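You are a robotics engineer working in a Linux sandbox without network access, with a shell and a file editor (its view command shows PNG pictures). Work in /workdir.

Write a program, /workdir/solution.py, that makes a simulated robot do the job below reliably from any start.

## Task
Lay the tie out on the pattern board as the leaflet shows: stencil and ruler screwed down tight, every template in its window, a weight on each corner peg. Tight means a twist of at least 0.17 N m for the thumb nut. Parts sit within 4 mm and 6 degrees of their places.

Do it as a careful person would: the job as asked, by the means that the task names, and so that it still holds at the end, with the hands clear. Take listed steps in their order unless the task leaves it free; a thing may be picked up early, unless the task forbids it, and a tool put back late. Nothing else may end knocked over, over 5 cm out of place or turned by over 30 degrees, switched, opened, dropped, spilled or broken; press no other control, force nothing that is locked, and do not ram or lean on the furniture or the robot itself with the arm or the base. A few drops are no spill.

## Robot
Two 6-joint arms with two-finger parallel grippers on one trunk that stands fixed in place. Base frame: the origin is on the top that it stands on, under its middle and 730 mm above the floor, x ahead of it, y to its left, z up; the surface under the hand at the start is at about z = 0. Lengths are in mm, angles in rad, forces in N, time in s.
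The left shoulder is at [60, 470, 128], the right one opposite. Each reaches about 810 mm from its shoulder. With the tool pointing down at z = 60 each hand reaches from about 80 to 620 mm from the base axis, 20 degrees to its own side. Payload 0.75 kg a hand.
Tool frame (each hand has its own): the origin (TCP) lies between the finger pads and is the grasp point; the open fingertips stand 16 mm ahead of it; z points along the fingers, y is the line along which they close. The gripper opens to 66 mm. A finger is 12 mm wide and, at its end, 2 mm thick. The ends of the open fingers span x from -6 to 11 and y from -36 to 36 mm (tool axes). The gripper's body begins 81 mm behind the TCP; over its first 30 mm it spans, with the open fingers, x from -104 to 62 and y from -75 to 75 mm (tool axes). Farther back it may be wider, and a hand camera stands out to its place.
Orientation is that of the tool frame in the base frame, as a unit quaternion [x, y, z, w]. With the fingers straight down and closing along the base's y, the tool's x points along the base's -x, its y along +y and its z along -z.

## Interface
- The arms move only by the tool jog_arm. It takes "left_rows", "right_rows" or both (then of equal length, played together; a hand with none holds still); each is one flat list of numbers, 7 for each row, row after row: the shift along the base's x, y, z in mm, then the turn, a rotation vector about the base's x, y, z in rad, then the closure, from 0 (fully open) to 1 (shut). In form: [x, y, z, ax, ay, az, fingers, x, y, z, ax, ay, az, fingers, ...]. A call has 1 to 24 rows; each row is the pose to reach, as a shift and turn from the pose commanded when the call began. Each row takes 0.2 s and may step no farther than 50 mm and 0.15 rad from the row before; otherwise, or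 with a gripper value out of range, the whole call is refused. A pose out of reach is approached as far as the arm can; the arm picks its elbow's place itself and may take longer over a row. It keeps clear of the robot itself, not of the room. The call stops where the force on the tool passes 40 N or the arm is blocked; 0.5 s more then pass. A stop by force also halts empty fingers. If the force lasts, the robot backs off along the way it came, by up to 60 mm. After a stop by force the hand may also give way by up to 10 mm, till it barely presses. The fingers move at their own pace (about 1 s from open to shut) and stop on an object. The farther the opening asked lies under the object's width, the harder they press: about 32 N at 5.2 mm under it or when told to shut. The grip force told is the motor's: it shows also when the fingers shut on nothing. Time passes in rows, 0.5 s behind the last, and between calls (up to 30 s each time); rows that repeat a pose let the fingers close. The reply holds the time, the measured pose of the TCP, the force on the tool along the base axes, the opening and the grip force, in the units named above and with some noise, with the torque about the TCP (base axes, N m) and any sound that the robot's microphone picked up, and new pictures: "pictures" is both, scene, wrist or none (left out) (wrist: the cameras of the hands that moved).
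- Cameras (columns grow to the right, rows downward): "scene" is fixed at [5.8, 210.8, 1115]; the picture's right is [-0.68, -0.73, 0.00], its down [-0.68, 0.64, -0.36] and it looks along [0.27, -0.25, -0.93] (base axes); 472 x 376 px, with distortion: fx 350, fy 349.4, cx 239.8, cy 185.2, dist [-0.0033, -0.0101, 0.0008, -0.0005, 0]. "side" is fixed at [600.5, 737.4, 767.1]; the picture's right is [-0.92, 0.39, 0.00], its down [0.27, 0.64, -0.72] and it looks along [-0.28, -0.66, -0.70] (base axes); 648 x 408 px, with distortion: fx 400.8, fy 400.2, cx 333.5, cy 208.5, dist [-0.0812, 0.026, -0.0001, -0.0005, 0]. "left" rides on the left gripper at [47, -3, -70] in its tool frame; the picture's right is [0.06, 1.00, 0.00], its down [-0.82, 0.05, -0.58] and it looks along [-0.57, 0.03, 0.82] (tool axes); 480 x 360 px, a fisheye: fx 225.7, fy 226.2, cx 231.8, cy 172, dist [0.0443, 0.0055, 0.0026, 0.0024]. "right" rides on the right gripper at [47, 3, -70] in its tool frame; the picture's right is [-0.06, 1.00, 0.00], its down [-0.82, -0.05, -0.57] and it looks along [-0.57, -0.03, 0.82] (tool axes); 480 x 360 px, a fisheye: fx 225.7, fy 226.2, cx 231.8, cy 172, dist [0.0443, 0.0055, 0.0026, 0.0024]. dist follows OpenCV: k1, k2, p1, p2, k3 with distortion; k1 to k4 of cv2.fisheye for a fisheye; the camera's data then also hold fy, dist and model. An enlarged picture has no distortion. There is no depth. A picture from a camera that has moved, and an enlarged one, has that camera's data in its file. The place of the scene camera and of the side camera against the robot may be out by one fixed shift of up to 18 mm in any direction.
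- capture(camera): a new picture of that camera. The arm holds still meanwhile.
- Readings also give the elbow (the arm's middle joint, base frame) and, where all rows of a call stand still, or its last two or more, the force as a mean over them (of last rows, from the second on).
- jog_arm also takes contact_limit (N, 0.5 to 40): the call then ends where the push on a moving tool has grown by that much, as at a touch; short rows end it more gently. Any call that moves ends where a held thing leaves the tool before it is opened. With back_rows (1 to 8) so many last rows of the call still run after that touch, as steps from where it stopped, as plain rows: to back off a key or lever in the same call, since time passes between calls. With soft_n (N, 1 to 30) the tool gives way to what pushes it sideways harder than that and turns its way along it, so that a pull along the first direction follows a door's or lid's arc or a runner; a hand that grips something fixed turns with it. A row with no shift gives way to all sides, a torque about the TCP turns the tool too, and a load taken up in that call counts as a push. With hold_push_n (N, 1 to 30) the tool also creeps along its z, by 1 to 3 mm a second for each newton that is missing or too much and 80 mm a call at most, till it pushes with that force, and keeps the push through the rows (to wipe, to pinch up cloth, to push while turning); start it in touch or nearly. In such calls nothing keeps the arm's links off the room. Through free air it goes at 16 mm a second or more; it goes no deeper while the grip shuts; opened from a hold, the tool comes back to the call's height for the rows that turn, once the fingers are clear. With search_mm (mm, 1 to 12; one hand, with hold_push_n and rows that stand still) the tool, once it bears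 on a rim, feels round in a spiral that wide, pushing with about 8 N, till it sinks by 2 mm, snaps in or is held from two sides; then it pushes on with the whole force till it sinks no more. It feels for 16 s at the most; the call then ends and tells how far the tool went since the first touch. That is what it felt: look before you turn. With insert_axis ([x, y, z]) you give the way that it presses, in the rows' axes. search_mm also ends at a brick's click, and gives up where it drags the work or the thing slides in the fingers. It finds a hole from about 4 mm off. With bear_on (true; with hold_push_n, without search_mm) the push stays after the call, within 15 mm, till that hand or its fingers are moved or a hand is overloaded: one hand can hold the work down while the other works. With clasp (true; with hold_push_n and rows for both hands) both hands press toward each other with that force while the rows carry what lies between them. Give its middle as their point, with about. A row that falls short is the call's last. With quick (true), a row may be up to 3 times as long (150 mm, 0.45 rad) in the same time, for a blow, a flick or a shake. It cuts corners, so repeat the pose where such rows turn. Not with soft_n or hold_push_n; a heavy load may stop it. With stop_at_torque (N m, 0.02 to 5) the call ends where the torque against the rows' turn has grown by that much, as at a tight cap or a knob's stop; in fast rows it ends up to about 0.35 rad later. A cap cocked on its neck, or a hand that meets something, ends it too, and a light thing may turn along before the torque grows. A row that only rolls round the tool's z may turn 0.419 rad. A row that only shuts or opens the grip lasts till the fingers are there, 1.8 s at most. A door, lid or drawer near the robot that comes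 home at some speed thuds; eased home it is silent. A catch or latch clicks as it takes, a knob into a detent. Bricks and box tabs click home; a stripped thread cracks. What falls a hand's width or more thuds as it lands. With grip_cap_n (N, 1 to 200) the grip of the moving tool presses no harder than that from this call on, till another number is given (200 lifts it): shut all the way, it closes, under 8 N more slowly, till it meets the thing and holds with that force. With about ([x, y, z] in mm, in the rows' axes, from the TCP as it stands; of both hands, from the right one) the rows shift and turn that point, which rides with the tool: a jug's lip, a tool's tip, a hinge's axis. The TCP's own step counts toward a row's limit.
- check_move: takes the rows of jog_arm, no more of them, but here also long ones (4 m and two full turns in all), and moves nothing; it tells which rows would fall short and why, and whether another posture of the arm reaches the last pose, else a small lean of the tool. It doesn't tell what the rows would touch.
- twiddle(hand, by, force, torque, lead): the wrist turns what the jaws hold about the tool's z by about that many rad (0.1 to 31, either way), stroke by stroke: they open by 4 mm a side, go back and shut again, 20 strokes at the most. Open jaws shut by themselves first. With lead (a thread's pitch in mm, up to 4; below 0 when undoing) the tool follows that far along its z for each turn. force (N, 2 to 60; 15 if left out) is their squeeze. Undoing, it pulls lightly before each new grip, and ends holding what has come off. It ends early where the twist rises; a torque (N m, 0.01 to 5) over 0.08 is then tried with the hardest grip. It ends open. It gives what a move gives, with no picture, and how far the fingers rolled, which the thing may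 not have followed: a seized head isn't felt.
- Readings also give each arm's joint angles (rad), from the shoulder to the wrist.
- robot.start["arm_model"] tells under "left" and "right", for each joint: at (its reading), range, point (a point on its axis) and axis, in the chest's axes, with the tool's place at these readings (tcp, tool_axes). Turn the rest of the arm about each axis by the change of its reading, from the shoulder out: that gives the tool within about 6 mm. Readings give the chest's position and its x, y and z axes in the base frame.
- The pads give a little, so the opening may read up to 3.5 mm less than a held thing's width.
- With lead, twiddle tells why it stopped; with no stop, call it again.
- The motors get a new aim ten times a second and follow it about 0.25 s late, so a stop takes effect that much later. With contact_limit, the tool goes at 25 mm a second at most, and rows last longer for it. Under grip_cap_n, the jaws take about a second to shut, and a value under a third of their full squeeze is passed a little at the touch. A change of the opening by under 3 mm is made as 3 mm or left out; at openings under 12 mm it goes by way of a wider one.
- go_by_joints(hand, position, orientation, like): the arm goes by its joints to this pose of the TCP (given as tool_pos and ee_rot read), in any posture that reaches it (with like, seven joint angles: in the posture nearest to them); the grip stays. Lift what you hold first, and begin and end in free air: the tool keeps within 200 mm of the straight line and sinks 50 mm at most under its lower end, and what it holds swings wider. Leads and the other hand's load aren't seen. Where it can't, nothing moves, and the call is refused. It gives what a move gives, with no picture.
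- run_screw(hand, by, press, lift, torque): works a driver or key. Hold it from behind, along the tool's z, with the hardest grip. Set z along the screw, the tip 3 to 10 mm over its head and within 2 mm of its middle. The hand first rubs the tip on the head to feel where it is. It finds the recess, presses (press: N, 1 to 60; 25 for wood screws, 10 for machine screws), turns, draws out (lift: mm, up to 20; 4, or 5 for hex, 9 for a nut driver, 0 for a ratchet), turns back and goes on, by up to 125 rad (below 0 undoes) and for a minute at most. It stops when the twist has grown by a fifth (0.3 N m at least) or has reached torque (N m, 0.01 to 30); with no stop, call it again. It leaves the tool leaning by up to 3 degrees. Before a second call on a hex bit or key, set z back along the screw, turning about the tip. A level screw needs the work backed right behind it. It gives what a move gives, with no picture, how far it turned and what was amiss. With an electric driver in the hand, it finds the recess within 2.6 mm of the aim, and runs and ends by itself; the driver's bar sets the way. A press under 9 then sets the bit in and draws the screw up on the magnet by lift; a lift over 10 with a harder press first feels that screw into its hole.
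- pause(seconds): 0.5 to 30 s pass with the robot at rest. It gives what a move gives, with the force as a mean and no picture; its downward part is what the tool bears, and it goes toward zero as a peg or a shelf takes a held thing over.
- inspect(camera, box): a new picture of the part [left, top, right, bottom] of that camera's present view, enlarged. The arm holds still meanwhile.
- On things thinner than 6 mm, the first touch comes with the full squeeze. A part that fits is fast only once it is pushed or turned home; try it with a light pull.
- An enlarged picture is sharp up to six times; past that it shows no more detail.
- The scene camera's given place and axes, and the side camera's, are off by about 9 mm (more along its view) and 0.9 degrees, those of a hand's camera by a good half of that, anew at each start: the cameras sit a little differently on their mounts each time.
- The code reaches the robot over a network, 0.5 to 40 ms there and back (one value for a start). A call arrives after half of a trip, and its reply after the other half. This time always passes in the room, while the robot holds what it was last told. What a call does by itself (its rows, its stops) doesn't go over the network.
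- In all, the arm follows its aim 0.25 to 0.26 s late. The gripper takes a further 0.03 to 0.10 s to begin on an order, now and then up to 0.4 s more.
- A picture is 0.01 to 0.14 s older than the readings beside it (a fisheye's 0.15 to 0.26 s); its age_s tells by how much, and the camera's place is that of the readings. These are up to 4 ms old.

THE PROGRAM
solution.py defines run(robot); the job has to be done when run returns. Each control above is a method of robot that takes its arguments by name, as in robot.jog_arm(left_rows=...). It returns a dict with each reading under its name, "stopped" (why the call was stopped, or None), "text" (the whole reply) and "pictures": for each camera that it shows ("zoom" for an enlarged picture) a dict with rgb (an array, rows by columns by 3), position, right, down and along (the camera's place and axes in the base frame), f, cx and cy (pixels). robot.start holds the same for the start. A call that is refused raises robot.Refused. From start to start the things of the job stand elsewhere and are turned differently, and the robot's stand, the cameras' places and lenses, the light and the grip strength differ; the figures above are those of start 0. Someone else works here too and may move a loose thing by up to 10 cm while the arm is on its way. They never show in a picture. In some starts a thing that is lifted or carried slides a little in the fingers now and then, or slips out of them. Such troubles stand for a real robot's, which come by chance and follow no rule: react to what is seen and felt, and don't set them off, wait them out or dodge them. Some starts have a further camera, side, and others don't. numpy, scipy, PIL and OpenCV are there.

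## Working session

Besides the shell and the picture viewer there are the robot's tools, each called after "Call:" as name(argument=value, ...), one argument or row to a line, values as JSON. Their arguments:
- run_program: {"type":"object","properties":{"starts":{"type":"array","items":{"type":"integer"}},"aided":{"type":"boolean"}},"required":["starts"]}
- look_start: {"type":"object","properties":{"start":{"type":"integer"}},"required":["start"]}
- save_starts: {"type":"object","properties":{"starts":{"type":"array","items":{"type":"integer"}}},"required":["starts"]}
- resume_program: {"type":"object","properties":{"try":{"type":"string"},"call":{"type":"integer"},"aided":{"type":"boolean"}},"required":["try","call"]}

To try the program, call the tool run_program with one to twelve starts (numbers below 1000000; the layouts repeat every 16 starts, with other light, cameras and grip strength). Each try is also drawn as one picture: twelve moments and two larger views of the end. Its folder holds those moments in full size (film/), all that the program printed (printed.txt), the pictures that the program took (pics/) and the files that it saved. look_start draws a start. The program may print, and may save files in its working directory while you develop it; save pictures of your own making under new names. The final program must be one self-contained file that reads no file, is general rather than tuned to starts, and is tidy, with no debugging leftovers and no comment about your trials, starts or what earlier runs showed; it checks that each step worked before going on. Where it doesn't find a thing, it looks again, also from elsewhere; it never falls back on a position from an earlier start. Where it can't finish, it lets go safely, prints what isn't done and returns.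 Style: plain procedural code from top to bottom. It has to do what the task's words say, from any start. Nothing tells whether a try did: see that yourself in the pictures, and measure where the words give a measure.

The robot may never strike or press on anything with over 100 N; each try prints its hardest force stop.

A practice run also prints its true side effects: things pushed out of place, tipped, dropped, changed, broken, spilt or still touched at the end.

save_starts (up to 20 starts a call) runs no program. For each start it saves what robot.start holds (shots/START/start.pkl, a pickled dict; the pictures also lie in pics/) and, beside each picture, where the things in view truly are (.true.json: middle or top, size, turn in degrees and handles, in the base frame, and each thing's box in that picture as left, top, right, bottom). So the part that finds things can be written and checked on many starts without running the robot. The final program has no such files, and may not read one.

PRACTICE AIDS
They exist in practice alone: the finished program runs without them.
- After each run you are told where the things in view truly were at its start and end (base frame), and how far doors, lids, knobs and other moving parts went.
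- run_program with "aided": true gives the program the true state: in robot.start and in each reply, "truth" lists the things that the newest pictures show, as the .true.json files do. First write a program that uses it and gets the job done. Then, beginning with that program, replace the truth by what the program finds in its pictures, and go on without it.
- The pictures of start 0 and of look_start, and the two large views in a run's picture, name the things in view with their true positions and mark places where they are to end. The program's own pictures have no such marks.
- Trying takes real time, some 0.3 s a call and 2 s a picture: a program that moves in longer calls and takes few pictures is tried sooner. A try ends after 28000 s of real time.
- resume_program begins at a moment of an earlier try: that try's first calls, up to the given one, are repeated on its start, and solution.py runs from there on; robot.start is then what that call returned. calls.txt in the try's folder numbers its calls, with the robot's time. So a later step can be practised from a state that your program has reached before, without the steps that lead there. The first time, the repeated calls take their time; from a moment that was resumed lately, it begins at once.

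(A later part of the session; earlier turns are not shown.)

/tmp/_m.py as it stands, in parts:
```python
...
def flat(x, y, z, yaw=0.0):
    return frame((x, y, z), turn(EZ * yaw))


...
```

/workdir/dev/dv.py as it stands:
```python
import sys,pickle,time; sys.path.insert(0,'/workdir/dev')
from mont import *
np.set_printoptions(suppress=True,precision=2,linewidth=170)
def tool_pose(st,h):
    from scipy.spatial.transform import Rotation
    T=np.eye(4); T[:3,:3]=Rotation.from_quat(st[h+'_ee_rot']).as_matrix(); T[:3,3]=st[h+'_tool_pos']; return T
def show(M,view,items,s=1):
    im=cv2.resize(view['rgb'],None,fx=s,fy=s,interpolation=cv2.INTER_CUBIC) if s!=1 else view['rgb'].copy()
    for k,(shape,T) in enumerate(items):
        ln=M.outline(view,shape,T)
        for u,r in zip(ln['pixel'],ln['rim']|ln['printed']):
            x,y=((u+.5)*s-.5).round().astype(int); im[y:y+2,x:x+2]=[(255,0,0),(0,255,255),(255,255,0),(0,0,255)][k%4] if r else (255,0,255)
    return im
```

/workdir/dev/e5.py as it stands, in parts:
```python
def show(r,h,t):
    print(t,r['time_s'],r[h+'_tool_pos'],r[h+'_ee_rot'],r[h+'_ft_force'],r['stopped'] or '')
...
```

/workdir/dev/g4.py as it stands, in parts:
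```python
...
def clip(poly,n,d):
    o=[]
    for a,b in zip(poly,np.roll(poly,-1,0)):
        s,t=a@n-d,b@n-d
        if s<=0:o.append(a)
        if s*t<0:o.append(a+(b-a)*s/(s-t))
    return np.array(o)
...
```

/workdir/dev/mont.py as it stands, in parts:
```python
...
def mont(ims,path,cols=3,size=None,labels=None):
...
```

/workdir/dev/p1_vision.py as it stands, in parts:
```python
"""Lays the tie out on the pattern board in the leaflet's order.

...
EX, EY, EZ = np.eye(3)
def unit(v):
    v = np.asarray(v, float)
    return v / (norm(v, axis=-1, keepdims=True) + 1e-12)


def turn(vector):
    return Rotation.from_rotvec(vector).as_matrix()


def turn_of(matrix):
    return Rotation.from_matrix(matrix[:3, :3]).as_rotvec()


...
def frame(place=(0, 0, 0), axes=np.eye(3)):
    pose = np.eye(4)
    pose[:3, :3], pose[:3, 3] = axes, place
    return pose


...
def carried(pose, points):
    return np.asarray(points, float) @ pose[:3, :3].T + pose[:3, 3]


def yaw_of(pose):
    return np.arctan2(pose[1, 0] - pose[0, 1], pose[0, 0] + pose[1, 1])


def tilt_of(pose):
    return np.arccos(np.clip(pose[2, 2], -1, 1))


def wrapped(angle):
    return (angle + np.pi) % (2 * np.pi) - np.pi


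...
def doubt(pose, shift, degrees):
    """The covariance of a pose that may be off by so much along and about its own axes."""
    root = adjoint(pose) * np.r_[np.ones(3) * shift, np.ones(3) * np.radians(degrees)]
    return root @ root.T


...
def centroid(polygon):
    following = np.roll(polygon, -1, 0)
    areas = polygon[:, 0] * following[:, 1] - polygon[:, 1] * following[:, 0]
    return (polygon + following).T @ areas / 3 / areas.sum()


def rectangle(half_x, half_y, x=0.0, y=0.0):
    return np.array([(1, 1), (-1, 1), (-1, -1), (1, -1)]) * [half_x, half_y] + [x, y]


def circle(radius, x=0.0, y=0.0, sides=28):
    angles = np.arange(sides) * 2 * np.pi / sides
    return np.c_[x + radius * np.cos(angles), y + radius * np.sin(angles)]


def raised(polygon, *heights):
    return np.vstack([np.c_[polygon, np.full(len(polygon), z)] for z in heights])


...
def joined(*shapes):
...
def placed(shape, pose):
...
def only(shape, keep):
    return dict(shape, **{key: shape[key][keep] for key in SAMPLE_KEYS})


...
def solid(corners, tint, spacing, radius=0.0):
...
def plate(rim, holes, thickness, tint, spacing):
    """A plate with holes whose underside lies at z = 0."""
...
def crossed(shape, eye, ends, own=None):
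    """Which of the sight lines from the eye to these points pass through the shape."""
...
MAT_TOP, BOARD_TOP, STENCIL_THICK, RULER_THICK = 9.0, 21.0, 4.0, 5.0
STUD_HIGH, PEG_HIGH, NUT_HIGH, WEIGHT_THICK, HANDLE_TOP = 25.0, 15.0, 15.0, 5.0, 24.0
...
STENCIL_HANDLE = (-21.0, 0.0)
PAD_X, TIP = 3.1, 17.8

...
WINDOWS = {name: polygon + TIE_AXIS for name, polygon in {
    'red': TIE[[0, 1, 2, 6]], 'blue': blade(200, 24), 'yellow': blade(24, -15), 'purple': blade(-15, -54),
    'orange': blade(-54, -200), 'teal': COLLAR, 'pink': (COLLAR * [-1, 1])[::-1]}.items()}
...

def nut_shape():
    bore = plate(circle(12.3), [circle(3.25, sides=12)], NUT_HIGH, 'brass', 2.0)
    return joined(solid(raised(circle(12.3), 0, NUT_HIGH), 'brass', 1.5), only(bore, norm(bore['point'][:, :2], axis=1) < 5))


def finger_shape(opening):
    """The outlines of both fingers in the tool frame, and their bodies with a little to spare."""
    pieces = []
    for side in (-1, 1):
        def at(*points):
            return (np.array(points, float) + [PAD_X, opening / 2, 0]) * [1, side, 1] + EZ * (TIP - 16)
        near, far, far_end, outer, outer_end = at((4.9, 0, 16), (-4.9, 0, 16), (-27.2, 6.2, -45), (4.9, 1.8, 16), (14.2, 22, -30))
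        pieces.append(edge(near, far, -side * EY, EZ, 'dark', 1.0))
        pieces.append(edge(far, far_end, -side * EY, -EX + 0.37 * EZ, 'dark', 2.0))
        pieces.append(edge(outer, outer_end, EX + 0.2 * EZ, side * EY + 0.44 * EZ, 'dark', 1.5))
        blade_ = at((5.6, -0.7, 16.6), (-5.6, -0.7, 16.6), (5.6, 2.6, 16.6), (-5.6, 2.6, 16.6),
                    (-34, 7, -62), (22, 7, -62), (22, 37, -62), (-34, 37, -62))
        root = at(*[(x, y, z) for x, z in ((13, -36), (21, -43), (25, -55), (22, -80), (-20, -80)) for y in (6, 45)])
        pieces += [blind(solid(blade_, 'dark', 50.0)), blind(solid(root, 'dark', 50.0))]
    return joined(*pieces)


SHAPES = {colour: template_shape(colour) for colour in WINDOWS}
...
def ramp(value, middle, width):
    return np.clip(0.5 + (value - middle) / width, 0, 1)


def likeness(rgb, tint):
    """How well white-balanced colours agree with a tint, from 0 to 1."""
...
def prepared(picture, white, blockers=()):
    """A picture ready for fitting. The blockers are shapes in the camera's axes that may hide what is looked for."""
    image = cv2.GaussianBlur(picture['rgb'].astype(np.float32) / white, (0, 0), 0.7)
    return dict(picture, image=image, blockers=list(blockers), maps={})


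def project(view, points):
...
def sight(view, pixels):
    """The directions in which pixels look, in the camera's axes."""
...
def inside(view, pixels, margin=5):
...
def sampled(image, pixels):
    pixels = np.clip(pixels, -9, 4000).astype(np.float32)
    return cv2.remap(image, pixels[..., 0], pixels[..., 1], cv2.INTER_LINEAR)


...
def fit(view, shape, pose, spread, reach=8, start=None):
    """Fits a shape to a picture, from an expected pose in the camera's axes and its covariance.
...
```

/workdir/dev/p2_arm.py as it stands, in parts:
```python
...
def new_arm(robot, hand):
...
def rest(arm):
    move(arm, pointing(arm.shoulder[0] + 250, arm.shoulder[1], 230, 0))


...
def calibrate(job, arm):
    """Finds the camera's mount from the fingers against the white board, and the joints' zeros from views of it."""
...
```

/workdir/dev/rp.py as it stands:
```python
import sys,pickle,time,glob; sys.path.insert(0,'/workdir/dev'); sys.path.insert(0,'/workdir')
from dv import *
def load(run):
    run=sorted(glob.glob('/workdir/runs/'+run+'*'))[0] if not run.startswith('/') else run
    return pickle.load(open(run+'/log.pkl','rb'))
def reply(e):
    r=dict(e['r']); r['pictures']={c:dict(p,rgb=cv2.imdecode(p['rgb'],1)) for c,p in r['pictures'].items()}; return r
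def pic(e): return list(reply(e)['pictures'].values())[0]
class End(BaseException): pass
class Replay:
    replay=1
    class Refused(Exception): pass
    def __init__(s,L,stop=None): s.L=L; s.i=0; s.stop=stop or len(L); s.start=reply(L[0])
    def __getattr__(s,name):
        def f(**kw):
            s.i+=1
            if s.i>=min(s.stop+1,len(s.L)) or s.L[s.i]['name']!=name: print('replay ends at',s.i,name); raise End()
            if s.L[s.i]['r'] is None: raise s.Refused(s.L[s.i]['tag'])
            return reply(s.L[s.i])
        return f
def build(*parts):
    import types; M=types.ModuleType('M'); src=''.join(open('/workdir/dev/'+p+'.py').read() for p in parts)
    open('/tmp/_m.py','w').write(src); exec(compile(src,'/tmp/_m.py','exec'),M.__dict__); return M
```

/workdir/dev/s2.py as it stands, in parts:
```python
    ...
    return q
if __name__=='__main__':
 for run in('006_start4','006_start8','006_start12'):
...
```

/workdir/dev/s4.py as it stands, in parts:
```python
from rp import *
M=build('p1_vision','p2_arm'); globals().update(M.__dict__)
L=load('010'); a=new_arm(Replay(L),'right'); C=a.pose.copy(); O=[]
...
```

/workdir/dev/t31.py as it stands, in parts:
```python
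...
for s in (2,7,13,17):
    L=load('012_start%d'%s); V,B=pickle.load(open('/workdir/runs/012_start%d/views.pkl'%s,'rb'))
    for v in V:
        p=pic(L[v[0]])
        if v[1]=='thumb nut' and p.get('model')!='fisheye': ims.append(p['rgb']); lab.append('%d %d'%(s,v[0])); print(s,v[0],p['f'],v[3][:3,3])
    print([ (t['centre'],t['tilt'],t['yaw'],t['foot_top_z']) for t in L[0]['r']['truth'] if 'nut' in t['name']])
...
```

View /workdir/v/a1.png

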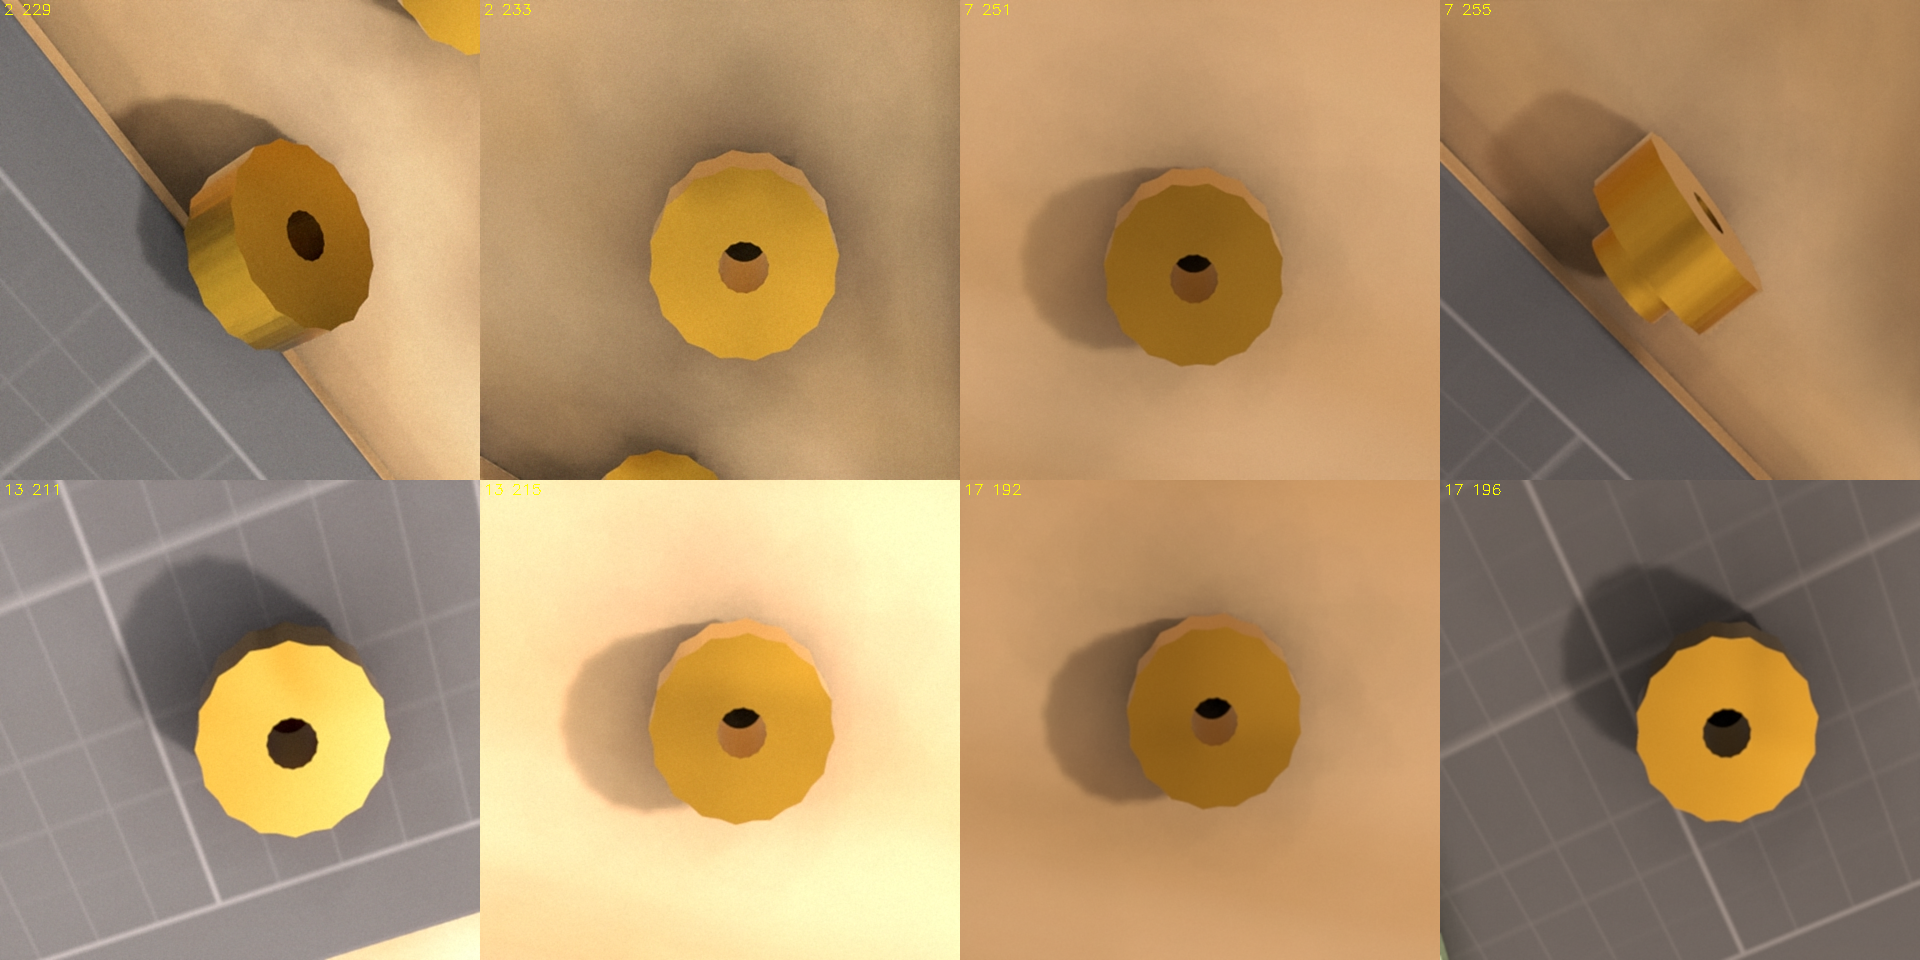

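```bash
cd /workdir
python3 - <<'EOF'
import re
s=open('/workdir/dev/p1_vision.py').read()
old=s[s.index("def nut_shape():"):s.index("def finger_shape")]
new='''def nut_shape():
    bore = plate(circle(12.3), [circle(3.25, sides=12)], NUT_HIGH, 'brass', 2.0)
    bore = only(dict(bore, plates=[]), norm(bore['point'][:, :2], axis=1) < 5)
    return joined(solid(NUT_HEAD, 'brass', 1.5), solid(NUT_COLLAR, 'brass', 1.5), bore)


'''
s=s.replace(old,new)
s=s.replace("PAD_X, TIP = 3.1, 17.8","NUT_HEAD, NUT_COLLAR = raised(circle(12.3), 5, NUT_HIGH), raised(circle(7), 0, 5)\nPAD_X, TIP = 3.1, 17.8")
open('/workdir/dev/p1_vision.py','w').write(s)
EOF
cat > dev/p3_find.py <<'EOF'

# ---------------------------------------------------------------- finding parts

def body(*solids, holes=()):
    return [(corners, 1) for corners in solids] + [(corners, 0) for corners in holes]


# Each kind of part as convex bodies and holes, its tint, and the area that it covers from above.
BODIES = {colour: body(raised(window - centroid(window), 0, 8), raised(rectangle(7, 5), 8, HANDLE_TOP))
          for colour, window in WINDOWS.items()}
BODIES.update(board=body(raised(rectangle(110, 190), 0)), ruler=body(raised(rectangle(22.5, 120), RULER_THICK)),
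              stencil=body(raised(rectangle(88, 120), STENCIL_THICK), holes=[raised(w, 3) for w in WINDOWS.values()]),
              nut=body(NUT_HEAD, NUT_COLLAR), weight=body(raised(circle(25), WEIGHT_THICK), holes=[raised(circle(9), 4)]))
TINT_OF = dict({colour: colour for colour in WINDOWS}, board='pale', stencil='green', ruler='steel', nut='brass', weight='steel')
AREA_OF = {kind: sum((2 * full - 1) * ConvexHull(corners[:, :2]).volume for corners, full in pieces[:None if kind == 'stencil' else 1])
           for kind, pieces in BODIES.items()}
RADIUS_OF = {kind: norm(pieces[0][0][:, :2], axis=1).max() for kind, pieces in BODIES.items()}
ROUND = ('nut', 'weight')
TABLE = ((10, -620), (570, 620))


def from_above(view, kind, middle, reach, cell):
    """A level map round a point: up to 1 where the picture has the part's tint, down to -1 where not, 0 where unseen."""
    steps = np.arange(-int(reach / cell), int(reach / cell) + 1) * cell
    places = np.stack(np.meshgrid(middle[0] + steps, middle[1] + steps, middle[2], indexing='ij'), -1)[:, :, 0]
    points = carried(inv(view['eye']), places)
    pixels = project(view, points)
    seen = inside(view, pixels, 2) & (points[..., 2] > 0) & (unit(view['eye'][:3, 3] - places)[..., 2] > 0.6)
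    for blocker in view['blockers']:
        seen[seen] = ~crossed(blocker, np.zeros(3), points[seen])
    rgb = sampled(view['image'], pixels)
    like = likeness(rgb, TINT_OF[kind])
    if TINT_OF[kind] == 'steel':
        level = np.where(seen, cv2.blur(rgb.mean(-1), (3, 3)), 255)
        ground = cv2.morphologyEx(level, cv2.MORPH_OPEN, np.ones((int(30 / cell) * 2 + 1,) * 2))
        like = like * ramp(level / (ground + 1), 1.25, 0.2)
    return ((2 * like - 1) * seen).astype(np.float32), places


def patches(view, kind, middle, reach):
    """The places round a point where the picture has a patch of the part's tint and about its size, nearest first."""
    like, places = from_above(view, kind, middle, reach, 2.0)
    mask = (like > 0) & np.all((places[..., :2] > TABLE[0]) & (places[..., :2] < TABLE[1]), -1)
    mask = cv2.morphologyEx(mask.astype(np.uint8), cv2.MORPH_CLOSE, np.ones((3, 3)))
    mask = cv2.morphologyEx(mask, cv2.MORPH_OPEN, np.ones((4, 4)))
    _, _, stats, centres = cv2.connectedComponentsWithStats(mask)
    found = [places[0, 0] + [2 * row, 2 * column, 0] for (column, row), area in zip(centres[1:], stats[1:, 4])
             if 0.35 < 4 * area / AREA_OF[kind] < 2.2]
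    return sorted(found, key=lambda place: norm(place - middle))


def stances(kind, tilts):
    """The ways in which a part may lie at these tilts."""
    yaws = [0] if kind in ROUND else np.radians(np.arange(0, 360, 12 if kind in WINDOWS else 4))
    ways = np.radians(np.arange(0, 360, 15 if kind in ROUND else 45))
    return [turn(turn(EZ * way) @ EX * np.radians(tilt)) @ turn(EZ * yaw)
            for tilt in tilts for way in (ways if tilt % 180 else [0]) for yaw in yaws]


def likely_poses(view, kind, place, tilts):
    """The poses in which the part's silhouette covers the patch at this place best."""
    eye, size = view['eye'][:3, 3], RADIUS_OF[kind] + 12
    cell = size / 36
    like, places = from_above(view, kind, place, 44 * cell + 0.6 * size, cell)
    scored = []
    for axes in stances(kind, tilts):
        heights = np.vstack([corners for corners, _ in BODIES[kind]]) @ axes[2]
        pose = frame(place - axes @ EZ * 5 * (kind != 'board'), axes)
        mask = np.zeros((89, 89), np.uint8)
        for corners, full in BODIES[kind]:
            rays = carried(pose, corners) - eye
            cells = ((eye + rays * (place[2] - eye[2]) / rays[:, 2:] - place)[:, 1::-1] / cell + 44) * 8
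            cv2.fillConvexPoly(mask, cv2.convexHull(cells.astype(np.int32)), full, shift=3)
        kernel = 2.0 * mask - cv2.dilate(mask, np.ones((9, 9)))
        _, score, _, (column, row) = cv2.minMaxLoc(cv2.matchTemplate(like, kernel.astype(np.float32), cv2.TM_CCORR))
        scored.append((score / np.abs(kernel).sum() + score * cell ** 2 / AREA_OF[kind],
                       frame(places[row + 44, column + 44] - place) @ pose))
    kept = []
    for _, pose in sorted(scored, key=lambda entry: -entry[0])[:40]:
        if all(norm(turn_of(pose @ inv(other))) > 0.45 for other in kept):
            kept.append(pose)
    return kept


def measured(view, kind, pose, shift, degrees, slack):
    """Fits a part that may be off by so much; slack is how far its outline may be off, in mm."""
    seen = inv(view['eye']) @ pose
    reach = int(np.clip(slack * view['f'] / norm(seen[:3, 3]), 4, 40))
    found = fit(view, SHAPES[kind], seen, doubt(seen, shift, degrees), reach)
    return dict(found, pose=view['eye'] @ found['pose'])


def recognise(view, kind, place):
    """The best fit of a part to the patch at this place: lying flat or, failing that, tilted."""
    fits = [measured(view, kind, pose, (4, 4, 8), (1, 1, 8), 3 + RADIUS_OF[kind] / 20)
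            for pose in likely_poses(view, kind, place, [0])[:2]]
    if max(found['share'] for found in fits) < 0.8 and kind != 'board':
        tilts = [25, 50, 90, 135, 180] if kind == 'nut' else [16, 32] if kind in WINDOWS else [0]
        fits += [measured(view, kind, pose, (4, 4, 8), 12, 3 + RADIUS_OF[kind] / 20)
                 for pose in likely_poses(view, kind, place, tilts)[:5]]
    return max(fits, key=lambda found: found['share'])
EOF
cat > dev/t32.py <<'EOF'
from rp import *
M=build('p1_vision','p2_arm','p3_find')
from numpy.linalg import inv
KIND={'tie stencil':['stencil'],'guide ruler':['ruler'],'knot template':['red'],'upper blade template':['blue'],'middle blade template':['yellow'],'lower blade template':['purple'],'tip template':['orange'],'collar template':['teal','pink'],'pattern weight':['weight'],'thumb nut':['nut'],'pattern board':['board']}
def view_of(L,v): return dict(M.prepared(pic(L[v[0]]),v[6],[M.placed(M.finger_shape(v[5]),inv(v[4]))]),eye=v[3])
def centre(kind,P):
    c=np.vstack([c for c,f in M.BODIES[kind]]); lo,hi=c.min(0),c.max(0)
    if kind in('stencil',): hi[2]=24
    lo[2]=0
    return M.carried(P,(lo+hi)/2)
if __name__=='__main__':
  for s in map(int,sys.argv[2:]):
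    L=load('012_start%d'%s); V,B=pickle.load(open('/workdir/runs/012_start%d/views.pkl'%s,'rb')); T=L[0]['r']['truth']
    def nearest(kind,p):
        t=min([t for t in T if kind in KIND[t['name']]],key=lambda t:np.linalg.norm(np.array(t['centre'])-p)); return t
    if sys.argv[1]=='look':
      for v in V:
        if v[1]!='lookout': continue
        w=view_of(L,v); out=[]; t0=time.time()
        for kind in M.BODIES:
            if kind=='board': continue
            for p in M.patches(w,kind,np.r_[w['eye'][:2,3]+[60,0],17],330):
                d=np.linalg.norm((np.array(nearest(kind,p)['centre'])-p)[:2]); out.append('%s:%d'%(kind,d)+(str(p[:2].astype(int)) if d>25 else ''))
        print(s,v[2],w['eye'][:2,3].round(),' '.join(out),'%.1fs'%(time.time()-t0))
    else:
      ims=[];lab=[]
      for v in V:
        if v[1]=='lookout': continue
        w=view_of(L,v)
        if (w.get('model')=='fisheye')!=(sys.argv[1]=='fish'): continue
        ray=w['eye'][:3,:3]@(M.sight(w,[[240,100]])[0] if sys.argv[1]=='fish' else M.EZ); mid=w['eye'][:3,3]+ray*(17-w['eye'][2,3])/ray[2]
        best=None;t0=time.time()
        for kind in KIND[v[1]]:
            ps=M.patches(w,kind,mid,M.RADIUS_OF[kind]+60)
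            if ps and (best is None or np.linalg.norm(ps[0]-mid)<np.linalg.norm(best[1]-mid)): best=(kind,ps[0])
        if best is None: print(s,v[1],'no patch'); ims.append(w['rgb']); lab.append('none'); continue
        kind,p=best; f=M.recognise(w,kind,p); c=centre(kind,f['pose']); t=nearest(kind,c)
        print(s,kind,'%.2f %d'%(f['share'],f['count']),(c-t['centre']).round(1),'yaw %.1f tilt %.1f/%d'%(np.degrees(M.wrapped(M.yaw_of(f['pose'])-np.radians(t['yaw']+90))),np.degrees(M.tilt_of(f['pose'])),t['tilt']),'%.1fs'%(time.time()-t0))
        ims.append(show(M,w,[(M.SHAPES[kind],inv(w['eye'])@f['pose'])])); lab.append(kind)
      mont(ims,'/workdir/v/r%d.png'%s,5,0.75,lab)
EOF
cd dev && python3 t32.py look 2 7 13 17; python3 t32.py zoom 7
```

```text
2 left [124. 258.] ruler:29[231  19] stencil:31[325 327] nut:1 nut:3 weight:3 weight:84[311 165] weight:383[245 557] 0.7s
2 left [265. 260.] ruler:571[301 557] stencil:11 weight:81[308 164] weight:14 weight:263[491 165] weight:322[550 157] 0.7s
2 left [406. 261.] stencil:62[395 367] weight:260[488 164] weight:332[560 181] 0.7s
2 right [ 120. -252.] red:8 blue:7 yellow:13 purple:4 orange:12 pink:6 ruler:14 weight:5 weight:5 weight:5 weight:117[ 344 -178] weight:255[ 481 -225] weight:257[ 484 -181] 0.8s
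2 right [ 256. -253.] red:10 blue:9 yellow:8 purple:6 orange:11 teal:18 pink:7 ruler:171[ 331 -147] ruler:59[234 -69] weight:55[ 266 -234] weight:12 weight:12 weight:6 weight:265[ 492 -174] weight:126[234 -69] weight:320[ 547 -182] 0.7s
2 right [ 398. -256.] red:9 blue:8 orange:13 teal:9 pink:7 weight:263[ 490 -175] weight:335[541 -74] 0.7s
7 left [125. 254.] ruler:7 stencil:52[381 359] nut:3 nut:4 weight:2 weight:84[311 209] weight:259[487 214] weight:359[193 582] 0.7s
7 left [264. 256.] stencil:31[369 385] weight:83[309 207] weight:14 weight:265[492 206] weight:330[555 178] weight:374[339 583] 0.8s
7 left [404. 257.] stencil:43[428 408] weight:263[490 206] weight:332[559 200] weight:435[475 582] 0.7s
7 right [ 123. -256.] red:9 blue:8 purple:7 orange:15 teal:8 pink:12 ruler:44[230  -4] weight:1 weight:2 weight:3 weight:253[ 481 -140] 0.8s
7 right [ 264. -256.] red:5 blue:5 yellow:8 purple:3 orange:11 teal:5 pink:6 ruler:173[ 326 -104] weight:11 weight:7 weight:11 weight:78[240 -66] weight:319[ 546 -160] 0.7s
7 right [ 406. -257.] red:1 blue:2 orange:5 teal:3 pink:4 nut:670[ 348 -410] weight:258[ 486 -132] 0.7s
13 left [123. 254.] ruler:25[229  22] stencil:36[411 337] nut:7 nut:5 weight:3 weight:84[314 176] weight:253[483 175] weight:375[247 557] 0.7s
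13 left [263. 255.] ruler:562[293 556] stencil:26[403 351] weight:81[310 169] weight:11 weight:260[489 169] weight:319[549 177] 0.7s
13 left [402. 256.] stencil:18 weight:259[489 167] 0.7s
13 right [ 128. -255.] red:8 blue:8 purple:5 orange:4 teal:6 pink:16 ruler:21 weight:6 weight:5 weight:6 weight:114[ 337 -169] weight:257[ 481 -176] 0.7s
13 right [ 267. -257.] red:9 blue:7 yellow:13 purple:5 teal:6 pink:10 ruler:164[ 317 -141] weight:15 weight:265[ 488 -171] weight:321[ 544 -163] 0.7s
13 right [ 406. -255.] red:10 blue:6 yellow:24 orange:9 teal:7 pink:9 nut:611[ 349 -442] weight:262[ 485 -170] 0.7s
17 left [122. 256.] ruler:25[228  15] stencil:24 nut:2 nut:5 weight:3 weight:378[237 553] weight:259[487 163] 0.7s
17 left [263. 254.] ruler:568[298 554] stencil:19 nut:2 weight:77[304 162] weight:10 weight:258[486 164] weight:320[548 166] 0.8s
17 left [404. 257.] stencil:28[436 344] weight:258[485 156] 0.7s
17 right [ 128. -257.] red:13 purple:10 teal:10 pink:30[ 471 -343] ruler:19 weight:5 weight:5 weight:5 weight:104[ 330 -178] 0.7s
17 right [ 270. -255.] red:17 blue:14 yellow:9 purple:5 teal:7 pink:15 ruler:169[ 323 -150] ruler:351[ 538 -179] weight:5 weight:257[ 484 -178] weight:310[ 538 -179] 0.7s
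17 right [ 410. -259.] red:9 blue:10 orange:8 teal:5 pink:10 weight:255[ 482 -178] weight:319[ 546 -192] 0.7s
7 stencil 0.70 254 [ 0.  -5.  -2.1] yaw -0.4 tilt 0.4/0 0.4s
7 weight 0.73 93 [ 0.6 -3.  -4.3] yaw 2.6 tilt 0.8/0 0.0s
7 nut 0.56 46 [ 1.  -1.5 -1.2] yaw -126.4 tilt 1.9/0 0.2s
7 nut 0.21 21 [  3.2  -2.5 -10.3] yaw -165.4 tilt 90.3/90 0.2s
7 ruler 0.83 383 [-0.2 15.2 -3. ] yaw -0.6 tilt 0.2/0 0.2s
7 red 0.77 101 [-5.3 -4.1 -3.8] yaw -0.5 tilt 0.4/0 0.6s
7 blue 0.77 110 [-2.7 -5.6 -3.4] yaw -0.6 tilt 1.9/0 0.6s
7 yellow 0.68 102 [-5.3 -3.  -5.5] yaw -2.1 tilt 17.8/20 0.6s
7 purple 0.82 136 [-3.9 -4.1 -3.5] yaw -0.4 tilt 0.3/0 0.1s
7 orange 0.79 129 [-4.9 -5.3 -3.2] yaw -0.9 tilt 0.6/0 0.7s
7 pink 0.72 101 [-3.2 -5.5 -3. ] yaw -0.6 tilt 2.2/0 0.6s
7 teal 0.79 92 [-4.  -4.6 -3.2] yaw -0.5 tilt 0.6/0 0.6s
7 weight 0.72 90 [-2.6 -2.8 -5.2] yaw 1.7 tilt 0.4/0 0.1s
7 pattern weight no patch
7 pattern weight no patch
```

View /workdir/v/r7.png

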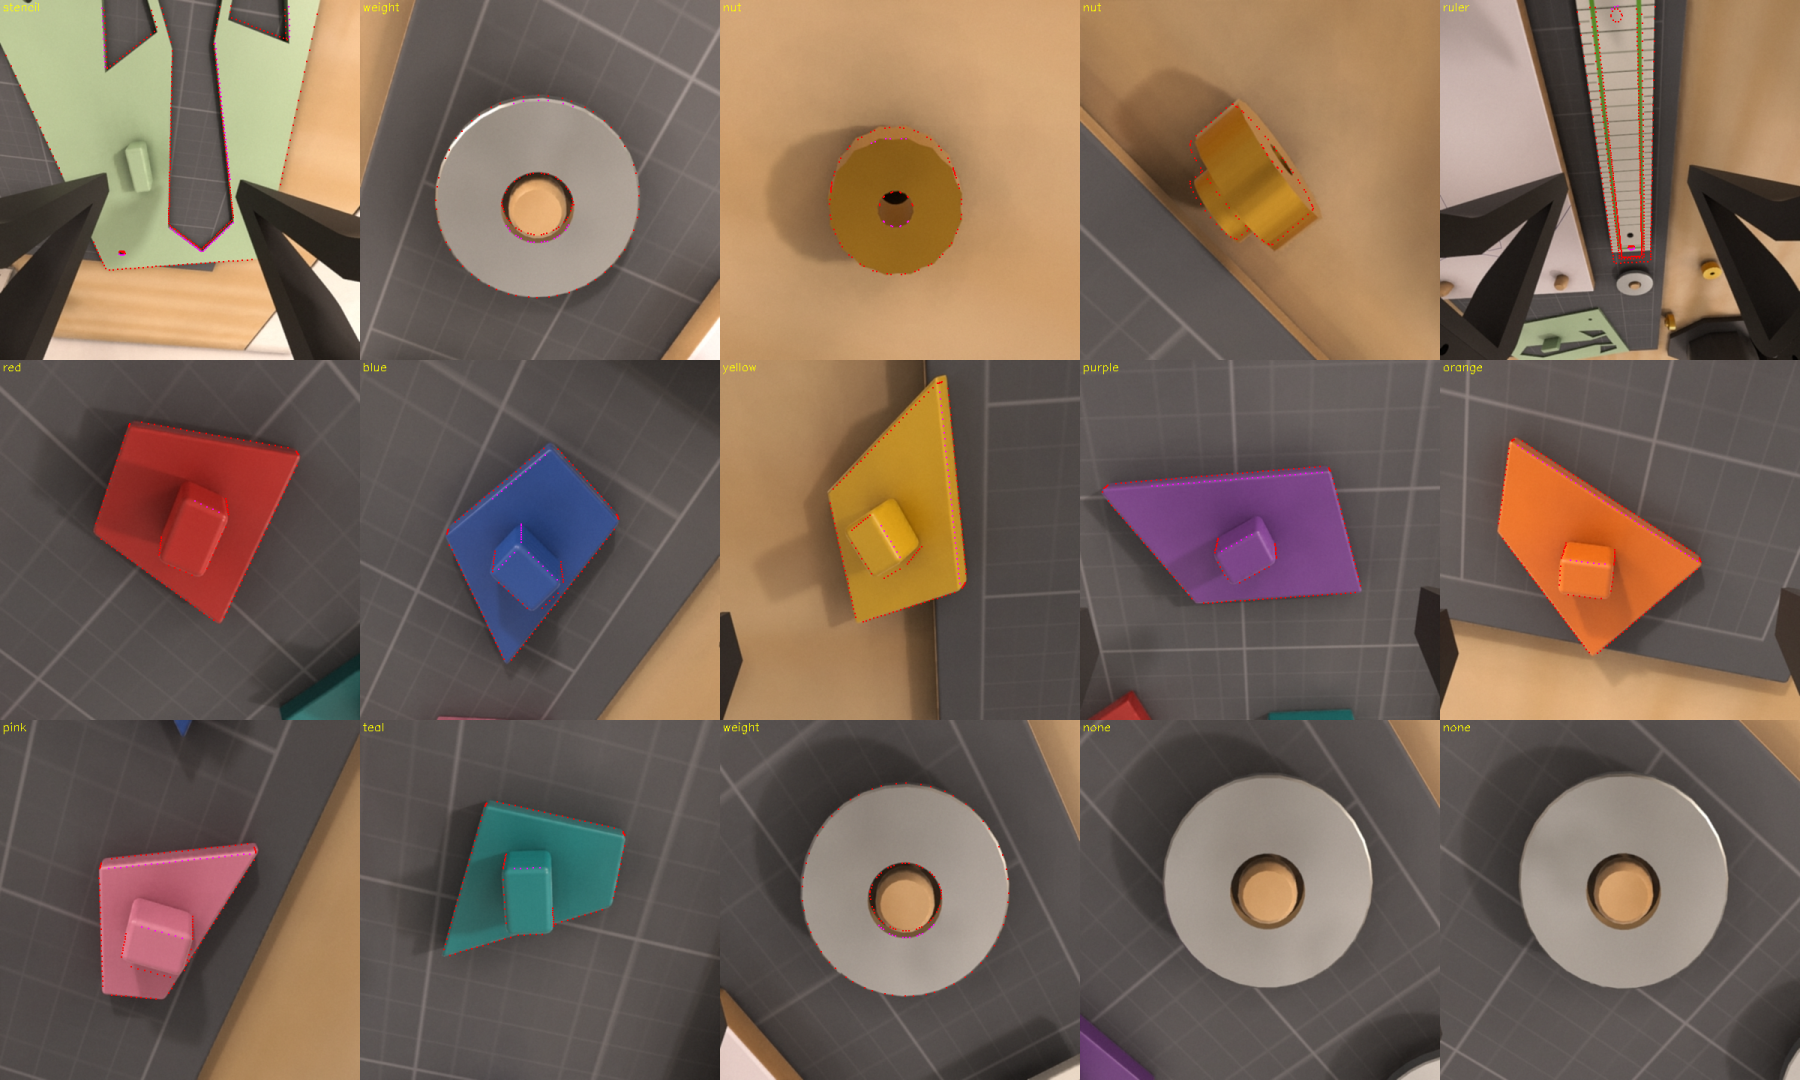

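```bash
cd /workdir/dev && python3 t32.py zoom 2 13 17 | cut -c1-80; cat > t33.py <<'EOF'
from t32 import *
for s in (2,7,13,17):
    L=load('012_start%d'%s); V,B=pickle.load(open('/workdir/runs/012_start%d/views.pkl'%s,'rb'))
    for v in V:
        w=view_of(L,v)
        if v[1]=='thumb nut' and w.get('model')!='fisheye':
            def c(x,y):
                rgb=w['image'][y-3:y+4,x-3:x+4].mean((0,1)); l=np.log(rgb+8); a,b=l[0]-l[1],l[2]-l[1]; return '%4d %.2f %3d|'%(np.degrees(np.arctan2(b,a)),np.hypot(a,b),rgb.mean())
            P={229:[(330,270),(210,270),(210,200),(260,330),(400,100),(160,130)],255:[(240,220),(190,180),(270,290),(190,280),(400,100),(110,150)]}.get(v[0],[(210,260),(310,260),(260,320),(260,163),(400,100),(140,240)])
            print(s,v[0],w['white'] if 'white' in w else v[6],*[c(*p) for p in P])
EOF
python3 t33.py
```

```text
2 stencil 0.74 293 [-2.8  2.7 -3.1] yaw 0.8 tilt 0.2/0 0.4s
2 pattern weight no patch
2 nut 0.40 49 [-6.7  1.9  2.4] yaw -32.7 tilt 126.1/54 0.2s
2 nut 0.72 63 [-2.4  0.9  0.5] yaw -51.0 tilt 2.0/0 0.2s
2 ruler 0.94 404 [-0.4  2.  -3.4] yaw 0.2 tilt 0.1/0 0.2s
2 red 0.77 101 [ 0.4  3.7 -2.5] yaw 0.3 tilt 0.3/0 0.6s
2 blue 0.79 103 [ 1.8  3.1 -2.2] yaw -0.3 tilt 5.0/0 0.6s
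2 yellow 0.77 142 [ 1.5  3.3 -2.4] yaw 0.2 tilt 0.1/0 0.6s
2 purple 0.79 136 [ 1.   2.5 -2.5] yaw 0.2 tilt 0.4/0 0.7s
2 orange 0.81 136 [ 1.   3.4 -2. ] yaw 0.6 tilt 0.2/0 0.1s
2 pink 0.76 103 [ 1.7  2.9 -2.9] yaw 0.1 tilt 1.3/0 0.6s
2 teal 0.80 117 [ 1.3  3.2 -2.4] yaw 0.6 tilt 0.5/0 0.1s
2 pattern weight no patch
2 pattern weight no patch
2 pattern weight no patch
13 stencil 0.93 367 [-5.6  3.4 -1.7] yaw 0.7 tilt 0.2/0 0.2s
13 weight 0.73 94 [-3.4  2.2 -4.2] yaw -1.8 tilt 0.9/0 0.0s
13 nut 0.28 23 [-5.3  4.2 -9.3] yaw 7.7 tilt 3.0/0 0.2s
13 nut 0.54 48 [-2.5  2.  -3.9] yaw -35.6 tilt 1.6/0 0.2s
13 ruler 0.96 391 [-1.7  4.2 -3.5] yaw 0.7 tilt 0.1/0 0.2s
13 red 0.77 104 [ 1.8  2.8 -2.8] yaw 0.8 tilt 0.4/0 0.6s
13 blue 0.74 119 [ 1.8  3.2 -3.2] yaw 0.7 tilt 2.0/0 0.6s
13 yellow 0.80 121 [ 2.9  2.6 -3.3] yaw -0.1 tilt 21.0/21 0.6s
13 purple 0.82 141 [ 0.7  3.6 -2.3] yaw 0.8 tilt 0.6/0 0.1s
13 orange 0.86 136 [ 3.3  2.4 -2.8] yaw 1.2 tilt 2.5/0 0.6s
13 pink 0.80 98 [ 1.9  3.8 -2.9] yaw 1.2 tilt 0.7/0 0.6s
13 teal 0.75 109 [ 1.4  3.2 -2.6] yaw 0.7 tilt 0.9/0 0.6s
13 pattern weight no patch
13 pattern weight no patch
13 weight 0.71 85 [ 1.6  1.8 -4.5] yaw 3.4 tilt 0.2/0 0.0s
17 stencil 0.75 281 [-5.3  0.  -3.9] yaw -0.4 tilt 0.4/0 0.4s
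17 weight 0.69 90 [-5.1  0.7 -3.8] yaw -0.6 tilt 1.2/0 0.0s
17 thumb nut no patch
17 nut 0.50 40 [-5.1  2.1 -5.9] yaw 8.8 tilt 7.4/0 0.3s
17 ruler 0.94 376 [-5.4 -0.  -3.7] yaw -0.3 tilt 0.0/0 0.1s
17 red 0.74 97 [-9.   0.1 -2.6] yaw -0.3 tilt 0.5/0 0.7s
17 blue 0.75 124 [-7.1 -0.5 -2.4] yaw 0.7 tilt 20.0/20 0.6s
17 yellow 0.78 121 [-9.2  0.8 -2.7] yaw -0.4 tilt 0.4/0 0.6s
17 purple 0.79 136 [-7.4 -0.6 -2.7] yaw -0.3 tilt 0.5/0 0.7s
17 orange 0.81 129 [-8.1 -1.3 -1.9] yaw -0.4 tilt 0.6/0 0.1s
17 pink 0.75 112 [-7.9 -0.9 -2.3] yaw -0.6 tilt 0.6/0 0.6s
17 teal 0.78 90 [-7.7 -1.1 -2.5] yaw 0.0 tilt 0.6/0 0.6s
17 weight 0.77 97 [-7.   0.5 -5.2] yaw 3.0 tilt 0.6/0 0.0s
17 pattern weight no patch
17 weight 0.73 94 [-8.5  1.4 -5.6] yaw -0.3 tilt 0.4/0 0.1s
2 229 [1.07 1.   0.94]  -74 1.24  78|  -79 1.08 104|  -69 1.01  88|  -77 0.91 102|  -64 0.24 183|  -58 0.36  83|
2 233 [1.07 1.   0.94]  -77 1.05 128|  -77 1.04 132|  -77 1.03 135|  -64 0.63 120|  -61 0.27 148|  -59 0.31 119|
7 251 [1.13 1.   0.95]  -77 1.09  81|  -77 1.08  87|  -77 1.09  87|  -65 0.30 124|  -67 0.28 162|  -61 0.36  91|
7 255 [1.13 1.   0.95]  -77 1.10  86|  -74 1.39  78|  -77 1.11 107|  -77 1.12  86|  -65 0.33 131|  -60 0.37  96|
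13 211 [1.1  1.   0.94]  -81 0.82 174|  -48 0.37  46|  -83 0.74 179|  -60 0.31  57|  113 0.05 127|  123 0.05 137|
13 215 [1.1  1.   0.94]  -77 1.04 124|  -77 1.07 135|  -77 1.05 135|  -77 1.05 138| -109 0.20 228|  -62 0.29 146|
17 192 [1.15 1.   0.92]  -76 1.09  79|  -77 1.09  90|  -77 1.10  88|  -77 1.10  91|  -63 0.29 151|  -62 0.30  94|
17 196 [1.15 1.   0.92]  -78 1.09 120|  -77 0.94  99|  -78 1.09 127|  -76 0.86  90|  144 0.04  89|  149 0.04  90|
```

```bash
cd /workdir/dev && cat > t34.py <<'EOF'
from t32 import *
L=load('012_start7')
R=Replay(L)
arms=[M.new_arm(R,h) for h in('left','right')]
b=[t for t in R.start['truth'] if t['name']=='pattern board'][0]['centre']; B=M.flat(b[0]+7,b[1]-9,21,0.01)
job=M.SimpleNamespace(arms=arms,board=B,first_board=B,errors=np.zeros(30),spread=np.diag(np.r_[M.BOARD_DOUBT,M.ARM_DOUBT,M.ARM_DOUBT]**2),sightings=[])
for a in arms: M.rest(a)
R.capture(camera='scene')
ims=[]
old=M.take_sighting
def ts(job,arm,of_fingers=False):
    ok=old(job,arm,of_fingers)
    if ok and not of_fingers:
        T=job.sightings[-1][2]; v=arm.lens
        for at,hs in [(s,(0,22,25)) for s in M.STUDS]+[(s,(0,12,15)) for s in M.PEGS]:
            P=M.carried(T,[(*at,h) for h in hs]); u=M.project(v,P); e=inv(T)[:3,3]; ang=np.degrees(np.arctan2(np.hypot(*(e[:2]-at)),e[2]))
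            if np.linalg.norm(P[0])<185 and ang>28 and 40<u[1,0]<440 and 25<u[1,1]<200:
                c=((u[0]+u[1])/2).astype(int); im=cv2.resize(v['rgb'][c[1]-22:c[1]+22,c[0]-22:c[0]+22],None,fx=7,fy=7,interpolation=cv2.INTER_CUBIC)
                if im.shape[:2]!=(308,308): continue
                for p,col in zip(u,[(0,0,255),(255,0,0),(0,255,0)]): cv2.circle(im,tuple(((p-c+22.5)*7).astype(int).tolist()),3,col,-1)
                ims.append(im)
    return ok
M.take_sighting=ts
for a in arms: M.calibrate(job,a)
mont(ims[:18],'/workdir/v/a1.png',6)
EOF
python3 t34.py
```

```text
(no output)
```

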